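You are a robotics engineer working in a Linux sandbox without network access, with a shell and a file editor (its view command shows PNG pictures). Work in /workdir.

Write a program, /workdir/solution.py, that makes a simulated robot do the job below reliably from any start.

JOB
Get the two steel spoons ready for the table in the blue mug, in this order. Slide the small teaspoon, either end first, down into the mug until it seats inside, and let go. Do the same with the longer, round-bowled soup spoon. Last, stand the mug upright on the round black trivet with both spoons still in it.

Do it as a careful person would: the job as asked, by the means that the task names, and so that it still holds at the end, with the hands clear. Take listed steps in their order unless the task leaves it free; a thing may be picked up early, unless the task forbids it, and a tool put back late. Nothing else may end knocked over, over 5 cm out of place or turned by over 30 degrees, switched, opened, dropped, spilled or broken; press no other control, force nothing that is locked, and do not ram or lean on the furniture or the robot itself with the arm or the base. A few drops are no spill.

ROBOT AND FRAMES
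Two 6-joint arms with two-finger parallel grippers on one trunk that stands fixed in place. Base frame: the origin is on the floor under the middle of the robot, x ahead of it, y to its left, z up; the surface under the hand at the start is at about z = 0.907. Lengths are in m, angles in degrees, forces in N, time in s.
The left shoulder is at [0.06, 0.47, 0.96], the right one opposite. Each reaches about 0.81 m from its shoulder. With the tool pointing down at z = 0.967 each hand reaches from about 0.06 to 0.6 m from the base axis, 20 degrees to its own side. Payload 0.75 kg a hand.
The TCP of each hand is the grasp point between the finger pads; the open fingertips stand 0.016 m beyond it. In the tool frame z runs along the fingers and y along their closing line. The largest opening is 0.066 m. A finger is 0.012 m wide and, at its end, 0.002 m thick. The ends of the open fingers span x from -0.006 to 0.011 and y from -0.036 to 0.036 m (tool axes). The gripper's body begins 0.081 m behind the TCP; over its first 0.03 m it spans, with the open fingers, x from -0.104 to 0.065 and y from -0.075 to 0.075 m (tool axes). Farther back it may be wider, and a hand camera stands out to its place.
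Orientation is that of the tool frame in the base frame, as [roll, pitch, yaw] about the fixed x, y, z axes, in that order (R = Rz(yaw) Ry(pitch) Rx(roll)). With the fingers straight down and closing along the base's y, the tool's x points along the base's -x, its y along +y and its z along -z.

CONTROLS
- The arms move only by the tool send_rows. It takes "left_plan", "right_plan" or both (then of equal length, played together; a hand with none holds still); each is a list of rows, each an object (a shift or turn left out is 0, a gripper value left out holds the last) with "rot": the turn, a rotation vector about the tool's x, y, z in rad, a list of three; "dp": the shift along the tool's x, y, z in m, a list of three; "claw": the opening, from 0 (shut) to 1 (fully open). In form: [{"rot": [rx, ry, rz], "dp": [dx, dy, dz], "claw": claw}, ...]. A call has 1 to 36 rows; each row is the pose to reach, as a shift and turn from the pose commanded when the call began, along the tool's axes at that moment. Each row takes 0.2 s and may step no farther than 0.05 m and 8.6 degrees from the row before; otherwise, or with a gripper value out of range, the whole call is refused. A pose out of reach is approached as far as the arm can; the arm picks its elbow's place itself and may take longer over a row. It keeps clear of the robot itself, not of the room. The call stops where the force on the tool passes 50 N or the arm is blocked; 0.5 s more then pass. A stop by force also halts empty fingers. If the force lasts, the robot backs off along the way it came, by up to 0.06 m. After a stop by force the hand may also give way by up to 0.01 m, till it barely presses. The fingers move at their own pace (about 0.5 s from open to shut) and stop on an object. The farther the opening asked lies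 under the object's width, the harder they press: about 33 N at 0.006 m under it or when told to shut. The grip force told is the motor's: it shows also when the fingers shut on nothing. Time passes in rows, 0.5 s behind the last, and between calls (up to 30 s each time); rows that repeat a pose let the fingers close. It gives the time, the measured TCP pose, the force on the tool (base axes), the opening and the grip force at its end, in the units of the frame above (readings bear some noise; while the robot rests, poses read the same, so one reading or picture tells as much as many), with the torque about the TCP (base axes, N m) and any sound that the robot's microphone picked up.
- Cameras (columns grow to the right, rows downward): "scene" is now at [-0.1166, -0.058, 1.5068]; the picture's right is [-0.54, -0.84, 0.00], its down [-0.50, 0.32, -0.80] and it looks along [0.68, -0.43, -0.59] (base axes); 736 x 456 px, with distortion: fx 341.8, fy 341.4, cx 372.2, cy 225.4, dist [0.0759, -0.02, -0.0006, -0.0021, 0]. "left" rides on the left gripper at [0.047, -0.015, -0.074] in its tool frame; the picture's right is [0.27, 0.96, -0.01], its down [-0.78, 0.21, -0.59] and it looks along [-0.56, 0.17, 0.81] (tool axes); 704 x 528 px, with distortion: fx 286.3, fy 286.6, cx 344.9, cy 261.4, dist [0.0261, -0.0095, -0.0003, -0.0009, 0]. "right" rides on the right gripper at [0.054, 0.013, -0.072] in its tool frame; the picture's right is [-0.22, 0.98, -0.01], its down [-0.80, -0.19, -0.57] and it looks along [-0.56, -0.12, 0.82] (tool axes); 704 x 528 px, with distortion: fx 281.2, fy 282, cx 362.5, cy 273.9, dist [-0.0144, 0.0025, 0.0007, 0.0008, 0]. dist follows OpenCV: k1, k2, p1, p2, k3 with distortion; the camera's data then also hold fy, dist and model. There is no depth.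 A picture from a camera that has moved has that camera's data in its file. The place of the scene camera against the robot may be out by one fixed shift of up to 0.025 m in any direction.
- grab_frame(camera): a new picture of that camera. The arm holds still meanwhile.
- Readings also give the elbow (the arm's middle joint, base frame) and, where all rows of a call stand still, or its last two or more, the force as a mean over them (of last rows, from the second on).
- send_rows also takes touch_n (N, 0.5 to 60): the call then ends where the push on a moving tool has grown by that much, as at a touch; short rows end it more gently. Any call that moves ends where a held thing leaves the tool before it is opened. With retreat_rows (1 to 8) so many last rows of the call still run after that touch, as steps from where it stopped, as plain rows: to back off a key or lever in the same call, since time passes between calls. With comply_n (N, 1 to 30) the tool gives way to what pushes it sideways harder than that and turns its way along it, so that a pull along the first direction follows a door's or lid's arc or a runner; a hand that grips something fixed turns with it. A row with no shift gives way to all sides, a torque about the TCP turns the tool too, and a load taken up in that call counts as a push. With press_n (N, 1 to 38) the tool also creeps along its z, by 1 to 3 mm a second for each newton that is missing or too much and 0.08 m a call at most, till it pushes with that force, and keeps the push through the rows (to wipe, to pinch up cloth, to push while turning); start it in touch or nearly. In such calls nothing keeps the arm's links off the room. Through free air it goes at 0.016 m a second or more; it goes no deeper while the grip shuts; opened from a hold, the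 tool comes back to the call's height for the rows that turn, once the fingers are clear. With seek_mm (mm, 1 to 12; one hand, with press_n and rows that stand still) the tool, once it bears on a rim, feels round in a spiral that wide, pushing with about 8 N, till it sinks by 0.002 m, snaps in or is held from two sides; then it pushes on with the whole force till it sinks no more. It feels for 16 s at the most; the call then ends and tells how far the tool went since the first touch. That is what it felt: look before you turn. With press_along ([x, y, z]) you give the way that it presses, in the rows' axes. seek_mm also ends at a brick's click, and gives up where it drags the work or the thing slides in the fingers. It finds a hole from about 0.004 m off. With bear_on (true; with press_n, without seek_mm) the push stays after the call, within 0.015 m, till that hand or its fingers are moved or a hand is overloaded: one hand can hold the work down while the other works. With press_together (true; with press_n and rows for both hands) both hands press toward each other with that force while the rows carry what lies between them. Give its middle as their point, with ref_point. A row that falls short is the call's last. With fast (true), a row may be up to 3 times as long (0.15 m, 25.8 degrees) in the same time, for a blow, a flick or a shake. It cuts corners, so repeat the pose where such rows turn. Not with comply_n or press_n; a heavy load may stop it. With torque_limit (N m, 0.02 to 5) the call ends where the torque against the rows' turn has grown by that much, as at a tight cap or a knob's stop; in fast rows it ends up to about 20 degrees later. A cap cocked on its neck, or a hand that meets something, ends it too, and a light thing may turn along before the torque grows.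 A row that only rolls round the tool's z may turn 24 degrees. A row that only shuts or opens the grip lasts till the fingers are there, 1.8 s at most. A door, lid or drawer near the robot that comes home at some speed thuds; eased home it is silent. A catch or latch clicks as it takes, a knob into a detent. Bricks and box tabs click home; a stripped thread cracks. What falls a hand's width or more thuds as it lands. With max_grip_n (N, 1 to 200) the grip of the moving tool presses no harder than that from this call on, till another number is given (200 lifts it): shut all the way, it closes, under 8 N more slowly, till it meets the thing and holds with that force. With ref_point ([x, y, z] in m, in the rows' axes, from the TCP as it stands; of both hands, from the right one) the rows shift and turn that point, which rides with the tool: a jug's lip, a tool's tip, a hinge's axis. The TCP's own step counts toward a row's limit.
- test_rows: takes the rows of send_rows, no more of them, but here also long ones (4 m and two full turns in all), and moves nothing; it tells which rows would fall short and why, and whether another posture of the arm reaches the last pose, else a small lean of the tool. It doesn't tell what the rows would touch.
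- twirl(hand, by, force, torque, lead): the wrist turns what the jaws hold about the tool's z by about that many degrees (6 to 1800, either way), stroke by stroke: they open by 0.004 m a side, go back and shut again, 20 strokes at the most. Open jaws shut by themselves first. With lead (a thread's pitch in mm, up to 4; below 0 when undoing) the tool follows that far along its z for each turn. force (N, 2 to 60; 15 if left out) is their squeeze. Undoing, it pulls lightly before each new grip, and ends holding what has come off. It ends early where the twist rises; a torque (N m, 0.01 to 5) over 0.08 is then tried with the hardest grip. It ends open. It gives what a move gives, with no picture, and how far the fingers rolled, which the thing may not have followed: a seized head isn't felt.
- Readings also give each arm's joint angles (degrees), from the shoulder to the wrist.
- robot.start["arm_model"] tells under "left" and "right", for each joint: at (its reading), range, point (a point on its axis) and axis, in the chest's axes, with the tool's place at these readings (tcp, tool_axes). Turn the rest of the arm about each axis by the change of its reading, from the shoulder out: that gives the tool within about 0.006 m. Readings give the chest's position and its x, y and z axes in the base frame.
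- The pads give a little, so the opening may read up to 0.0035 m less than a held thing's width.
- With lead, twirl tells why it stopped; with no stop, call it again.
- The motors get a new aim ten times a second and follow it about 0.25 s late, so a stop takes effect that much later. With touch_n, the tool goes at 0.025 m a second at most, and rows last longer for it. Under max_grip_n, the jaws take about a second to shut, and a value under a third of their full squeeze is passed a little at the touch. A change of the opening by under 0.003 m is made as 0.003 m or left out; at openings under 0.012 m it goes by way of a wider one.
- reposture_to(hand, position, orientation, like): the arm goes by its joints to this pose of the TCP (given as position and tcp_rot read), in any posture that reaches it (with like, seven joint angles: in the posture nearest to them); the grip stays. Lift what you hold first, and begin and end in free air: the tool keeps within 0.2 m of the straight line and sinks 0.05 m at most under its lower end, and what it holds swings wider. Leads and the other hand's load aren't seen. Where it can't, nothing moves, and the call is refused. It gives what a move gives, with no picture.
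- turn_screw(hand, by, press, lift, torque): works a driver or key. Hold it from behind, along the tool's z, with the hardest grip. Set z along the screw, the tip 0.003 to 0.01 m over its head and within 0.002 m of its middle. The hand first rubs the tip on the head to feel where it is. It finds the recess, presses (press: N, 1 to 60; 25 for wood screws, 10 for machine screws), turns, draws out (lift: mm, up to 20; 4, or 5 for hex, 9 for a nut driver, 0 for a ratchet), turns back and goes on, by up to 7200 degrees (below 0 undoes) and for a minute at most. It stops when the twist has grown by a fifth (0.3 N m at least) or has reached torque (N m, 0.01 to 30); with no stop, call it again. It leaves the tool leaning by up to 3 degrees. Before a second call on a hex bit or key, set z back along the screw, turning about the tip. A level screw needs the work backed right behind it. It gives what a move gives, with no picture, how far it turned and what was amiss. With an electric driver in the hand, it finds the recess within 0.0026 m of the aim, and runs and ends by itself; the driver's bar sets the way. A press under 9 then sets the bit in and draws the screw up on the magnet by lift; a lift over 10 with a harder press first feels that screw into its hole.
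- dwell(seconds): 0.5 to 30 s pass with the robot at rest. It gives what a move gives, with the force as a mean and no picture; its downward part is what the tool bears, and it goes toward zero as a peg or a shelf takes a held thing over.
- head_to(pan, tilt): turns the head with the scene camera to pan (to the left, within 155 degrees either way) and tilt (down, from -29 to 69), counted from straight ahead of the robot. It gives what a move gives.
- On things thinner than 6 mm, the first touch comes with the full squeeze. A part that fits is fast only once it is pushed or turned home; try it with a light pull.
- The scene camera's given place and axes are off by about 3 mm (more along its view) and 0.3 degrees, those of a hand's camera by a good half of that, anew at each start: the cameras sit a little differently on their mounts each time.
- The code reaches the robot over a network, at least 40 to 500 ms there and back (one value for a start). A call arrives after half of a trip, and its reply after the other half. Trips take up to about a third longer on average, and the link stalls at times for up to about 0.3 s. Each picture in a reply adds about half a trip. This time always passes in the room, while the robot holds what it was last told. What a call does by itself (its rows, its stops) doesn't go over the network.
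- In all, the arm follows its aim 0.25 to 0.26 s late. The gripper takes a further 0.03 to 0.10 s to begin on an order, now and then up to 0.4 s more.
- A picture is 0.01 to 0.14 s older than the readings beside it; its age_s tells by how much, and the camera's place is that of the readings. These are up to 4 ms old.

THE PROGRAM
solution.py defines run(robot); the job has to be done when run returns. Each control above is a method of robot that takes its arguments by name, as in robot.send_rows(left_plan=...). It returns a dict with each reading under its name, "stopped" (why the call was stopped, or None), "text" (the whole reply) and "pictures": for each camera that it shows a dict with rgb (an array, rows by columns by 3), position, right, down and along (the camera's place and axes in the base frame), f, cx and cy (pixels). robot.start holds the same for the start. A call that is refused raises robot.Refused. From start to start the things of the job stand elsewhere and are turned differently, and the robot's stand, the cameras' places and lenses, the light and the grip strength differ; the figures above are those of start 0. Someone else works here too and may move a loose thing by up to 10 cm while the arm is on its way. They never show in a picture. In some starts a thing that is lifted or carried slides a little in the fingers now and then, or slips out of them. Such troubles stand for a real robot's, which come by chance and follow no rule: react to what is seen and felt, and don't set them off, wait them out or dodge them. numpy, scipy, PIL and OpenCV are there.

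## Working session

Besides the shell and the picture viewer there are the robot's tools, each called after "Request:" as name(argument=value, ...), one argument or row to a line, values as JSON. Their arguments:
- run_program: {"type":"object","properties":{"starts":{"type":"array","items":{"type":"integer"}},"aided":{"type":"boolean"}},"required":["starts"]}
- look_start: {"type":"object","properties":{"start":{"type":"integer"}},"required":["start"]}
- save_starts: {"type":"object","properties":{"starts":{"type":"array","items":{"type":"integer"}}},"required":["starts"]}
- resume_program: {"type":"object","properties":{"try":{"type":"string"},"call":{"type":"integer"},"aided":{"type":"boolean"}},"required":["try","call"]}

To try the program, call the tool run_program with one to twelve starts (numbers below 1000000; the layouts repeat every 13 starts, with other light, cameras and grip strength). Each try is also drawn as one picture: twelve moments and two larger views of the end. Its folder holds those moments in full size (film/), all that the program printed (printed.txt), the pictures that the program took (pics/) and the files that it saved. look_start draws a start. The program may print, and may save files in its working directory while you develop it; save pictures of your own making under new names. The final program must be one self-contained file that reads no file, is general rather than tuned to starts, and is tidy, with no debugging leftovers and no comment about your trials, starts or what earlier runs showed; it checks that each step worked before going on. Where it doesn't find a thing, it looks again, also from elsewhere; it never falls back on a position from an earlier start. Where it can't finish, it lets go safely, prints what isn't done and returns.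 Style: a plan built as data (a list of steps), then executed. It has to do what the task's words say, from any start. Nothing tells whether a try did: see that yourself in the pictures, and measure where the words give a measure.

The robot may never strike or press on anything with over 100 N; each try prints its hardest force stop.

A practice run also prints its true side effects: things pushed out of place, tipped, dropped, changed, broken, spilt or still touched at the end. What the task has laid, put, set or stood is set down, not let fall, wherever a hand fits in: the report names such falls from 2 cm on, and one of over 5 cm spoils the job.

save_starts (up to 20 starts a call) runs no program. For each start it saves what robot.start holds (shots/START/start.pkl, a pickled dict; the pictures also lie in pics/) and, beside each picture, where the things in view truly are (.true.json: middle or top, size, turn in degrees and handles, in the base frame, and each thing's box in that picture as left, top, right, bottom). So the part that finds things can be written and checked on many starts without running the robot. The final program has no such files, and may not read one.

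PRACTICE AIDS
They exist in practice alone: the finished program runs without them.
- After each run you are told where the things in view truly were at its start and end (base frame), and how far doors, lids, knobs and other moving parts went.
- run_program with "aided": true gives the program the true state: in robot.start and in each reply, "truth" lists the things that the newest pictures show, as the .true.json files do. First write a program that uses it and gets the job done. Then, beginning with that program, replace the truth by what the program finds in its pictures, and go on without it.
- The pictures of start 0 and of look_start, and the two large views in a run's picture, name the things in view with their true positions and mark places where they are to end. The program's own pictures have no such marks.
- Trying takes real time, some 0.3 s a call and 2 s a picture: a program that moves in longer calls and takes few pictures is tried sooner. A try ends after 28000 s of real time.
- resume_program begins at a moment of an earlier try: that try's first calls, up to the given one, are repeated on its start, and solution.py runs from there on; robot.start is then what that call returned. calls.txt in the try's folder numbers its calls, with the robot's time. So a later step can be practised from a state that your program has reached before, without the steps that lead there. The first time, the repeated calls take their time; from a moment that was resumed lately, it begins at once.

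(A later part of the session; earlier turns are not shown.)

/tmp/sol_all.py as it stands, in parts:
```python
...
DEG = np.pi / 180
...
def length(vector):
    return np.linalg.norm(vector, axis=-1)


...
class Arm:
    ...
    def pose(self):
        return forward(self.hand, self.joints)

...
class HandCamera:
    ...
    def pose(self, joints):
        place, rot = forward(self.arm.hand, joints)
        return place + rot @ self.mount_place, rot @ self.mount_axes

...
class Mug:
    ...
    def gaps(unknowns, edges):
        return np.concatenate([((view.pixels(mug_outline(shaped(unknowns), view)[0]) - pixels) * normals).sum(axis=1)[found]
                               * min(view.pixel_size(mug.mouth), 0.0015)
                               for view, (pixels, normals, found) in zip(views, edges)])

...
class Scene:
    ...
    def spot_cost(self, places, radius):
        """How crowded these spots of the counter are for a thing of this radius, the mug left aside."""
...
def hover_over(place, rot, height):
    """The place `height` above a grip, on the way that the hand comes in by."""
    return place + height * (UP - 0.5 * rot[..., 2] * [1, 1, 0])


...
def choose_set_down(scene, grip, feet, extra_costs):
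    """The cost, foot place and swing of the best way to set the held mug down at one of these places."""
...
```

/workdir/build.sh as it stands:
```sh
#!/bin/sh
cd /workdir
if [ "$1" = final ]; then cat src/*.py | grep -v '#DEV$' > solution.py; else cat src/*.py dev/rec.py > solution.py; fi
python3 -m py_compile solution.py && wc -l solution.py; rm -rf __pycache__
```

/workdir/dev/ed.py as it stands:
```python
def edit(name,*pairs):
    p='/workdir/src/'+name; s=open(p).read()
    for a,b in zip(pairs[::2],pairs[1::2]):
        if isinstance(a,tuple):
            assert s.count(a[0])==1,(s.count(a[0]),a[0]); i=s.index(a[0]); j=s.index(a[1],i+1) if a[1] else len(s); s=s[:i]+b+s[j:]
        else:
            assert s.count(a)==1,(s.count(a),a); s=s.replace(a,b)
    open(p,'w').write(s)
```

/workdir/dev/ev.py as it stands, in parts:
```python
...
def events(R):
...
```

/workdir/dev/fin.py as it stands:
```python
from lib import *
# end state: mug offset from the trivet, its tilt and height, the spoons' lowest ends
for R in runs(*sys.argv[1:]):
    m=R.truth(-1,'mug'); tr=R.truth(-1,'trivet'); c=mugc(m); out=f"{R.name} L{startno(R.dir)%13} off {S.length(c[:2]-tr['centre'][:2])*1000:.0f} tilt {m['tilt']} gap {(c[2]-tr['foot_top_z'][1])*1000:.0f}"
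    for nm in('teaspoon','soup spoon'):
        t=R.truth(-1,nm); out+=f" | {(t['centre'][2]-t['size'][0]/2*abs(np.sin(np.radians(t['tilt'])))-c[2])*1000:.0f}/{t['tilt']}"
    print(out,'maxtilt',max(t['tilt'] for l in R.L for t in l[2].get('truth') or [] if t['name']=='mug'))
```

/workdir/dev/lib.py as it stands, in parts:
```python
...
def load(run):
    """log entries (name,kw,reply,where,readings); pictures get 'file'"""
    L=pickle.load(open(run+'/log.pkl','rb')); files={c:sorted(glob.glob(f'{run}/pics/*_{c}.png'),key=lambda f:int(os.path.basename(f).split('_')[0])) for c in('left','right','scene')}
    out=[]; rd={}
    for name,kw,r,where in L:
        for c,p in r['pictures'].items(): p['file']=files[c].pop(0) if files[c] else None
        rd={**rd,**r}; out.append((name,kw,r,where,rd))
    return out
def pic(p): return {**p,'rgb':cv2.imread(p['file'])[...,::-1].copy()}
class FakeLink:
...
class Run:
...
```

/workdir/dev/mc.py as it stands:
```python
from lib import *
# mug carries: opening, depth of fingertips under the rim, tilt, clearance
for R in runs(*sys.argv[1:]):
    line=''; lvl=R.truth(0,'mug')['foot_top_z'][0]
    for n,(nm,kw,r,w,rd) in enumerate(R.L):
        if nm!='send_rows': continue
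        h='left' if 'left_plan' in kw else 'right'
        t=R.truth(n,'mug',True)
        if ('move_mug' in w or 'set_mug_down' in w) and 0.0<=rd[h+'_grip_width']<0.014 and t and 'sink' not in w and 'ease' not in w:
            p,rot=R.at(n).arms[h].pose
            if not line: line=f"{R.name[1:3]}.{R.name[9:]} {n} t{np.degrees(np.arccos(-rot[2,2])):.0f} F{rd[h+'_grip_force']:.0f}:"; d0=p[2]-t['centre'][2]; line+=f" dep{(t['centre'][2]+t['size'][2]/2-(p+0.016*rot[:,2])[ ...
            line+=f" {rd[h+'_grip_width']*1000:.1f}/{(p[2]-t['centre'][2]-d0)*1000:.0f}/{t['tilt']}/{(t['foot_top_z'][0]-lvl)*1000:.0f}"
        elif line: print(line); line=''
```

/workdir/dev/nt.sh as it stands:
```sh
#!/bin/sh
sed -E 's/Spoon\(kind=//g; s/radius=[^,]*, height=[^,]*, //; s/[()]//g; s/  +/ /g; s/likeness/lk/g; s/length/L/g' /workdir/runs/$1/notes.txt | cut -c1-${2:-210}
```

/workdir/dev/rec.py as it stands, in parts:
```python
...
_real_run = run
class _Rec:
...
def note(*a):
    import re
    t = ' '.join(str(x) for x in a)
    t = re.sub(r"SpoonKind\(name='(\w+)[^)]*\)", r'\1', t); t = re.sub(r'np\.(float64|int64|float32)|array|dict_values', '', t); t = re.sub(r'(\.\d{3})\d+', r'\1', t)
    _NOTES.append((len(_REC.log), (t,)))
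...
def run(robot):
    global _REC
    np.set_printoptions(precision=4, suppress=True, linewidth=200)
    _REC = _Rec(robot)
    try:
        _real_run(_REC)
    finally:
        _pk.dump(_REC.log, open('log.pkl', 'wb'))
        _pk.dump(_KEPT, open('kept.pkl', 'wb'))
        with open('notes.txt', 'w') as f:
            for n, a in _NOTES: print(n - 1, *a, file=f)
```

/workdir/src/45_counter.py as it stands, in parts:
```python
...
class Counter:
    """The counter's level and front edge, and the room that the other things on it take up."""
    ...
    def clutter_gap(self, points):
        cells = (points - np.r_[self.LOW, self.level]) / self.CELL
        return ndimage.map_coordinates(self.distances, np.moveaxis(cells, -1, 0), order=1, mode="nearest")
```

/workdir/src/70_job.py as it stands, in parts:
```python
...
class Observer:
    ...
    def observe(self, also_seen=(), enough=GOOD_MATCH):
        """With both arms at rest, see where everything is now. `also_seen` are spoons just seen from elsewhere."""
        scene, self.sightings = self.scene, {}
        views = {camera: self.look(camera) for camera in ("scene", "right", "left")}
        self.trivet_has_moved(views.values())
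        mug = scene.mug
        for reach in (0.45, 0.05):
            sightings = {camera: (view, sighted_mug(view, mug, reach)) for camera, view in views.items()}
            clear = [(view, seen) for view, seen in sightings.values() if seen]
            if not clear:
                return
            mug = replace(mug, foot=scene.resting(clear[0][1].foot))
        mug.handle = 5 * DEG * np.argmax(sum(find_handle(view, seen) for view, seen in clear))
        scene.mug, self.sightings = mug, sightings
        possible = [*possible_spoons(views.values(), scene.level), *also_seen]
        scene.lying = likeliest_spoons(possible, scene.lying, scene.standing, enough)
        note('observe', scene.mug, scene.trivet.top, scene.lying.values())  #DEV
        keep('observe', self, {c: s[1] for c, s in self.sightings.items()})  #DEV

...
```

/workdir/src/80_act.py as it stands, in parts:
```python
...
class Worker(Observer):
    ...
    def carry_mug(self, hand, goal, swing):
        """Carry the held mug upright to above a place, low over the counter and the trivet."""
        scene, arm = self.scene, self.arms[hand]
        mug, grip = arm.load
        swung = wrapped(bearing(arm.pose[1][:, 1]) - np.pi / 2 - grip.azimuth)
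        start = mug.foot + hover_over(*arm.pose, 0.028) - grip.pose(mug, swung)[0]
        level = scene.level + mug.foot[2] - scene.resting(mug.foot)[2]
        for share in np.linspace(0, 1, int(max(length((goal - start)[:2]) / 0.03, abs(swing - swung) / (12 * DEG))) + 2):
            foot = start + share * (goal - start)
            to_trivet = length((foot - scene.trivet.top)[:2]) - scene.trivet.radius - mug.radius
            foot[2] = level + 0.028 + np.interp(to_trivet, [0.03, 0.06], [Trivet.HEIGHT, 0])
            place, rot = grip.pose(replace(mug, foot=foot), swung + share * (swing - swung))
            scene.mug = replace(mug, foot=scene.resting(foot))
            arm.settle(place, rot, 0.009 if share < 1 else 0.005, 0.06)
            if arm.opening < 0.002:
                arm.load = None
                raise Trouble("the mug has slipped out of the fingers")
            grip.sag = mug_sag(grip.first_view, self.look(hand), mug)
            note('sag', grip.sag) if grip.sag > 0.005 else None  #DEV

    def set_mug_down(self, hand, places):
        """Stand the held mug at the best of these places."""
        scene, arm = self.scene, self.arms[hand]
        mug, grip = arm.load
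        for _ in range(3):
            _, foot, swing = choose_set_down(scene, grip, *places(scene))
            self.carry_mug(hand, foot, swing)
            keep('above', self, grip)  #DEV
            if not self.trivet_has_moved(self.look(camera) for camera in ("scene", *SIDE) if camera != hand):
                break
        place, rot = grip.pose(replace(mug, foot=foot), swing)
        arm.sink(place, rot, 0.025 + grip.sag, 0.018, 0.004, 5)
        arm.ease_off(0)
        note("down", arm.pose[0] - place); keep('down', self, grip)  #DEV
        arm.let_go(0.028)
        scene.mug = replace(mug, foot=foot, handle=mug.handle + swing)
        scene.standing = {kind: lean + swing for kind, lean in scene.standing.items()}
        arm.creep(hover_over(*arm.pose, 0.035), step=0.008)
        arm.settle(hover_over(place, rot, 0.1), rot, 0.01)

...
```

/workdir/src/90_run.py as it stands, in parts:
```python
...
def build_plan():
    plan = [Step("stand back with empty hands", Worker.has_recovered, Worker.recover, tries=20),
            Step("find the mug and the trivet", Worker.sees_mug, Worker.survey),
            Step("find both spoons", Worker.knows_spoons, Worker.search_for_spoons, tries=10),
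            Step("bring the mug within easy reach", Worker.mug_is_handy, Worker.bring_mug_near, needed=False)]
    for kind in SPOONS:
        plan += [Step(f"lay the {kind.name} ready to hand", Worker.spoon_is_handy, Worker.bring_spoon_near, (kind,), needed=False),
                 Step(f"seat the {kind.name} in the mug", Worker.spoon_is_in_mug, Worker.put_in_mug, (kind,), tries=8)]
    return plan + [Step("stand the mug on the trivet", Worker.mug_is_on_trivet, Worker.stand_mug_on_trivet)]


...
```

```bash
cd /workdir/dev; grep -h " down " ../runs/02[0189]*/notes.txt ../runs/03*/notes.txt | tr -d '[]' | awk '{printf "%d\n",$5*1000}' | sort -n | tr '\n' ' '; python3 - <<'E'
from ed import edit
edit('70_job.py',
'''        """With both arms at rest, see where everything is now. `also_seen` are spoons just seen from elsewhere."""''',
'''        """With both arms at rest, see where everything is now. `also_seen` are spoons just seen from elsewhere.

        The mug is taken to stand upright only where two cameras agree on its place.
        """''',
'''        mug.handle = 5 * DEG''','''        if not any(length(one.foot - other.foot) < 0.02 for (_, one), (_, other) in combinations(clear, 2)):
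            return
        mug.handle = 5 * DEG''')
edit('80_act.py',
'''        """Carry the held mug upright to above a place, low over the counter and the trivet."""''',
'''        """Carry the held mug upright toward a place, low over the counter and the trivet. Returns where it has got to.

        A mug that slides in the fingers goes no farther than the next free spot, to be taken anew from there.
        """''',
'''            foot = start + share * (goal - start)
''','''            foot, turned = start + share * (goal - start), swung + share * (swing - swung)
''',
'''level + 0.028 + np.interp''','''level + 0.022 + np.interp''',
'''hover_over(*arm.pose, 0.028)''','''hover_over(*arm.pose, 0.022)''',
'''grip.pose(replace(mug, foot=foot), swung + share * (swing - swung))''','''grip.pose(replace(mug, foot=foot), turned)''',
'''            note('sag', grip.sag) if grip.sag > 0.005 else None  #DEV
''','''            note('sag', grip.sag) if grip.sag > 0.005 else None  #DEV
            if grip.sag > 0.009 and scene.spot_cost(scene.mug.foot, mug.radius) < 1:
                return scene.mug.foot, turned
        return goal, swing
''',
'''            _, foot, swing = choose_set_down(scene, grip, *places(scene))
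            self.carry_mug(hand, foot, swing)
''','''            foot, swing = self.carry_mug(hand, *choose_set_down(scene, grip, *places(scene))[1:])
''',
'''0.025 + grip.sag, 0.018, 0.004, 5)''','''0.025 + grip.sag, 0.013, 0.004, 5)''')
edit('90_run.py','"find the mug and the trivet"','"find the upright mug and the trivet"','Worker.stand_mug_on_trivet)]','Worker.stand_mug_on_trivet, tries=10)]')
E
cd ..; ./build.sh
```

```text
-16 -12 -11 -10 -9 -8 -7 -7 -6 -6 -6 -6 -6 -5 -5 -4 -4 -4 -4 -4 -4 -3 -3 -3 -3 -3 -2 -2 -2 -2 -2 -2 -1 -1 -1 0 0 0 0 0 0 0 0 0 0 0 0 0 0 0 0 0 0 0 1 1 1 1 1 1 2 3 3 3 3 3 4 4 4 5 6 10 11 1882 solution.py
```

Request:
run_program(
  starts=[78,79,80,81,82,83,84,85],
  aided=true,
)

```text
start 78: the program ran to its end; ended at 411 s after 283 calls; force stops 0; side effects: none; picture: runs/033_start78/film.png
truly, at the start (base frame, m): teaspoon middle [0.541, -0.224, 0.913], turned 103.0 degrees; mug middle [0.378, -0.178, 0.952], turned 133.0 degrees; soup spoon middle [0.324, -0.43, 0.916], turned 81.0 degrees; trivet middle [0.574, -0.476, 0.915], turned -106.0 degrees
truly, at the end (base frame, m): teaspoon middle [0.564, -0.468, 0.986], turned -51.0 degrees; mug middle [0.555, -0.463, 0.97], turned 131.0 degrees; soup spoon middle [0.589, -0.473, 1.0], turned -167.0 degrees; trivet middle [0.574, -0.476, 0.915], turned -106.0 degrees; box grater middle [0.506, -0.735, 1.025], turned -56.0 degrees
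truly, parts that move: dial turns from 0 (shut) to 355 (open) degrees: 0 at the start, 0 to 0 on the way, 0 at the end; top drawer unit drawer slides from 0 (shut) to 512 (open) mm: 0 at the start, 0 to 0 on the way, 0 at the end; second drawer unit drawer slides from 0 (shut) to 512 (open) mm: 0 at the start, 0 to 0 on the way, 0 at the end
Both spoons are in the mug, and the mug stands on the trivet.

start 79: the program crashed; ended at 399 s after 299 calls; force stops 0; side effects: mug is still touched; picture: runs/033_start79/film.png
truly, at the start (base frame, m): teaspoon middle [0.444, 0.388, 0.919], turned 97.0 degrees; mug middle [0.535, 0.14, 0.961], turned -1.0 degrees; soup spoon middle [0.371, -0.03, 0.921], turned 178.0 degrees; trivet middle [0.577, -0.192, 0.921], turned -26.0 degrees; juice glass middle [0.645, -0.452, 0.95], turned -78.0 degrees; lid middle [0.701, 0.204, 1.006], turned 58.0 degrees
truly, at the end (base frame, m): teaspoon middle [0.391, 0.011, 0.982], turned 134.0 degrees; mug middle [0.399, 0.014, 0.964], turned -2.0 degrees; soup spoon middle [0.38, 0.036, 0.998], turned -91.0 degrees; trivet middle [0.577, -0.192, 0.921], turned -26.0 degrees; dial middle [0.689, 0.044, 0.959], turned to 0.0 degrees (shut 0.0, open 355.0); kitchen timer middle [0.689, 0.044, 0.929], turned -65.0 degrees; lid middle [0.701, 0.204, 1.006], turned 58.0 degrees; spice jar middle [0.701, 0.204, 0.961], turned 58.0 degrees; top drawer unit drawer middle [0.509, -0.293, 0.78], slid to 0.0 (shut 0.0, open 0.476)
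truly, parts that move: dial turns from 0 (shut) to 355 (open) degrees: 0 at the start, 0 to 0 on the way, 0 at the end; top drawer unit drawer slides from 0 (shut) to 476 (open) mm: 0 at the start, 0 to 0 on the way, 0 at the end; second drawer unit drawer slides from 0 (shut) to 476 (open) mm: 0 at the start, 0 to 0 on the way, 0 at the end
While trying to stand the mug on the trivet: stopped in row 1 (right hand): the held thing left the tool; the commanded pose is now the measured one
Traceback (most recent call last):
  File "solution.py", line 1877, in run
    _real_run(_REC)
    ~~~~~~~~~^^^^^^
  File "solution.py", line 1832, in run
    execute(plan, worker)
    ~~~~~~~^^^^^^^^^^^^^^
  File "solution.py", line 1823, in execute
    step.action(worker, *step.about)
    ~~~~~~~~~~~^^^^^^^^^^^^^^^^^^^^^
  File "solution.py", line 1787, in stand_mug_on_trivet
    self.move_mug(nearer_hand(self.scene.trivet.top), trivet_places)
    ~~~~~~~~~~~~~^^^^^^^^^^^^^^^^^^^^^^^^^^^^^^^^^^^^^^^^^^^^^^^^^^^
  File "solution.py", line 1780, in move_mug
    self.set_mug_down(hand, places)
    ~~~~~~~~~~~~~~~~~^^^^^^^^^^^^^^
  File "solution.py", line 1764, in set_mug_down
    foot, swing = self.carry_mug(hand, *choose_set_down(scene, grip, *places(scene))[1:])
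                  ~~~~~~~~~~~~~~^^^^^^^^^^^^^^^^^^^^^^^^^^^^^^^^^^^^^^^^^^^^^^^^^^^^^^^^^
  File "solution.py", line 1755, in carry_mug
    if grip.sag > 0.009 and scene.spot_cost(scene.mug.foot, mug.radius) < 1:
                            ~~~~~~~~~~~~~~~^^^^^^^^^^^^^^^^^^^^^^^^^^^^
  File "solution.py", line 1024, in spot_cost
    gaps = [self.counter.clutter_gap(places), places[..., 0] - self.counter.front,
            ~~~~~~~~~~~~~~~~~~~~~~~~^^^^^^^^
  File "solution.py", line 658, in clutter_gap
    return ndimage.map_coordinates(self.distances, np.moveaxis(cells, -1, 0), order=1, mode="nearest")
           ~~~~~~~~~~~~~~~~~~~~~~~^^^^^^^^^^^^^^^^^^^^^^^^^^^^^^^^^^^^^^^^^^^^^^^^^^^^^^^^^^^^^^^^^^^^
RuntimeError: input and output rank must be > 0

start 80: the program ran to its end; ended at 443 s after 343 calls; force stops 0; side effects: none; picture: runs/033_start80/film.png
truly, at the start (base frame, m): teaspoon middle [0.456, 0.247, 0.918], turned -26.0 degrees; mug middle [0.543, 0.098, 0.96], turned 107.0 degrees; soup spoon middle [0.401, -0.292, 0.92], turned 122.0 degrees; trivet middle [0.584, -0.141, 0.92], turned -87.0 degrees; lid middle [0.639, 0.249, 1.005], turned -32.0 degrees
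truly, at the end (base frame, m): teaspoon middle [0.58, -0.136, 0.997], turned -77.0 degrees; mug middle [0.568, -0.13, 0.978], turned 106.0 degrees; soup spoon middle [0.553, -0.13, 1.012], turned -48.0 degrees; trivet middle [0.584, -0.141, 0.92], turned -87.0 degrees
truly, parts that move: dial turns from 0 (shut) to 355 (open) degrees: 0 at the start, 0 to 0 on the way, 0 at the end; top drawer unit drawer slides from 0 (shut) to 488 (open) mm: 0 at the start, 0 to 0 on the way, 0 at the end; second drawer unit drawer slides from 0 (shut) to 488 (open) mm: 0 at the start, 0 to 0 on the way, 0 at the end
With the soup spoon in hand: stopped in row 14 (right hand): the held thing left the tool; the commanded pose is now the measured one
While trying to seat the soup spoon in the mug: the soup spoon is not in the mug
Both spoons are in the mug, and the mug stands on the trivet.

start 81: the program ran to its end; ended at 571 s after 363 calls; force stops 0; side effects: none; picture: runs/033_start81/film.png
truly, at the start (base frame, m): teaspoon middle [0.5, 0.267, 0.909], turned 180.0 degrees; mug middle [0.493, 0.09, 0.953], turned 50.0 degrees; soup spoon middle [0.542, -0.234, 0.911], turned -13.0 degrees; trivet middle [0.645, -0.079, 0.912], turned -83.0 degrees; pepper mill middle [0.619, -0.419, 0.992], turned 43.0 degrees; juice glass middle [0.689, -0.508, 0.947], turned -134.0 degrees
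truly, at the end (base frame, m): teaspoon middle [0.635, -0.091, 0.987], turned 165.0 degrees; mug middle [0.634, -0.066, 0.972], turned 81.0 degrees; soup spoon middle [0.653, -0.083, 1.003], turned -165.0 degrees; trivet middle [0.645, -0.079, 0.912], turned -83.0 degrees
truly, parts that move: dial turns from 0 (shut) to 355 (open) degrees: 0 at the start, 0 to 0 on the way, 0 at the end; top drawer unit drawer slides from 0 (shut) to 492 (open) mm: 0 at the start, 0 to 0 on the way, 0 at the end; second drawer unit drawer slides from 0 (shut) to 492 (open) mm: 0 at the start, 0 to 0 on the way, 0 at the end
Both spoons are in the mug, and the mug stands on the trivet.

start 82: the program ran to its end; ended at 342 s after 269 calls; force stops 0; side effects: none; picture: runs/033_start82/film.png
truly, at the start (base frame, m): teaspoon middle [0.438, 0.152, 0.914], turned -85.0 degrees; mug middle [0.342, -0.096, 0.956], turned -177.0 degrees; soup spoon middle [0.334, -0.38, 0.916], turned 99.0 degrees; trivet middle [0.545, -0.342, 0.917], turned 1.0 degrees; squash bottle cap middle [0.341, -0.625, 1.131], turned -123.0 degrees; squash bottle middle [0.341, -0.625, 1.021], turned -123.0 degrees
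truly, at the end (base frame, m): teaspoon middle [0.551, -0.347, 0.99], turned 83.0 degrees; mug middle [0.524, -0.339, 0.975], turned -178.0 degrees; soup spoon middle [0.557, -0.346, 1.002], turned 160.0 degrees; trivet middle [0.545, -0.342, 0.917], turned 1.0 degrees; squash bottle cap middle [0.341, -0.625, 1.131], turned -123.0 degrees; squash bottle middle [0.341, -0.625, 1.021], turned -123.0 degrees
truly, parts that move: dial turns from 0 (shut) to 355 (open) degrees: 0 at the start, 0 to 0 on the way, 0 at the end; top drawer unit drawer slides from 0 (shut) to 506 (open) mm: 0 at the start, 0 to 0 on the way, 0 at the end; second drawer unit drawer slides from 0 (shut) to 506 (open) mm: 0 at the start, 0 to 0 on the way, 0 at the end
Both spoons are in the mug, and the mug stands on the trivet.

start 83: the program ran to its end; ended at 665 s after 423 calls; force stops 0; side effects: none; picture: runs/033_start83/film.png
truly, at the start (base frame, m): teaspoon middle [0.658, 0.042, 0.917], turned 80.0 degrees; mug middle [0.478, -0.062, 0.956], turned 179.0 degrees; soup spoon middle [0.391, -0.286, 0.919], turned 145.0 degrees; trivet middle [0.644, -0.231, 0.918], turned 67.0 degrees
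truly, at the end (base frame, m): teaspoon middle [0.648, -0.227, 0.994], turned 157.0 degrees; mug middle [0.616, -0.231, 0.974], turned -173.0 degrees; soup spoon middle [0.638, -0.202, 1.008], turned -97.0 degrees; trivet middle [0.644, -0.231, 0.918], turned 67.0 degrees; box grater middle [0.534, -0.544, 1.027], turned 32.0 degrees
truly, parts that move: dial turns from 0 (shut) to 355 (open) degrees: 0 at the start, 0 to 0 on the way, 0 at the end; left crockery cupboard door turns from 0 (shut) to 108 (open) degrees: 0 at the start, 0 to 0 on the way, 0 at the end; top drawer unit drawer slides from 0 (shut) to 504 (open) mm: 0 at the start, 0 to 0 on the way, 0 at the end; second drawer unit drawer slides from 0 (shut) to 504 (open) mm: 0 at the start, 0 to 0 on the way, 0 at the end
While trying to lay the teaspoon ready to hand: stopped in row 11 (left hand): the held thing left the tool; the commanded pose is now the measured one
With the teaspoon in hand: the teaspoon is not firmly in the fingers
While trying to seat the teaspoon in the mug: the teaspoon is not in the mug
Both spoons are in the mug, and the mug stands on the trivet.

start 84: the program ran to its end; ended at 436 s after 318 calls; force stops 0; side effects: none; picture: runs/033_start84/film.png
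truly, at the start (base frame, m): teaspoon middle [0.558, 0.144, 0.91], turned -142.0 degrees; mug middle [0.383, 0.115, 0.948], turned 88.0 degrees; soup spoon middle [0.492, -0.194, 0.912], turned 82.0 degrees; trivet middle [0.646, -0.083, 0.912], turned 0.0 degrees
truly, at the end (base frame, m): teaspoon middle [0.644, -0.066, 0.985], turned -161.0 degrees; mug middle [0.639, -0.066, 0.965], turned 85.0 degrees; soup spoon middle [0.638, -0.058, 0.996], turned -88.0 degrees; trivet middle [0.646, -0.083, 0.912], turned 0.0 degrees; lid middle [0.6, 0.346, 0.998], turned 93.0 degrees
truly, parts that move: dial turns from 0 (shut) to 355 (open) degrees: 0 at the start, 0 to 0 on the way, 0 at the end; top drawer unit drawer slides from 0 (shut) to 486 (open) mm: 0 at the start, 0 to 0 on the way, 0 at the end; second drawer unit drawer slides from 0 (shut) to 486 (open) mm: 0 at the start, 0 to 0 on the way, 0 at the end
While trying to lay the teaspoon ready to hand: the teaspoon is no longer where it was
Both spoons are in the mug, and the mug stands on the trivet.

start 85: the program ran to its end; ended at 487 s after 314 calls; force stops 0; side effects: none; picture: runs/033_start85/film.png
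truly, at the start (base frame, m): teaspoon middle [0.466, 0.247, 0.924], turned 145.0 degrees; mug middle [0.437, -0.056, 0.969], turned 40.0 degrees; soup spoon middle [0.429, -0.272, 0.926], turned 91.0 degrees; trivet middle [0.649, -0.102, 0.927], turned 85.0 degrees
truly, at the end (base frame, m): teaspoon middle [0.64, -0.118, 1.002], turned 119.0 degrees; mug middle [0.646, -0.101, 0.988], turned 51.0 degrees; soup spoon middle [0.647, -0.101, 1.017], turned -136.0 degrees; trivet middle [0.649, -0.102, 0.927], turned 85.0 degrees
truly, parts that move: left crockery cupboard door turns from 0 (shut) to 108 (open) degrees: 0 at the start, 0 to 0 on the way, 0 at the end; dial turns from 0 (shut) to 355 (open) degrees: 0 at the start, 0 to 0 on the way, 0 at the end; top drawer unit drawer slides from 0 (shut) to 492 (open) mm: 0 at the start, 0 to 0 on the way, 0 at the end; second drawer unit drawer slides from 0 (shut) to 492 (open) mm: 0 at the start, 0 to 0 on the way, 0 at the end
Both spoons are in the mug, and the mug stands on the trivet.
```

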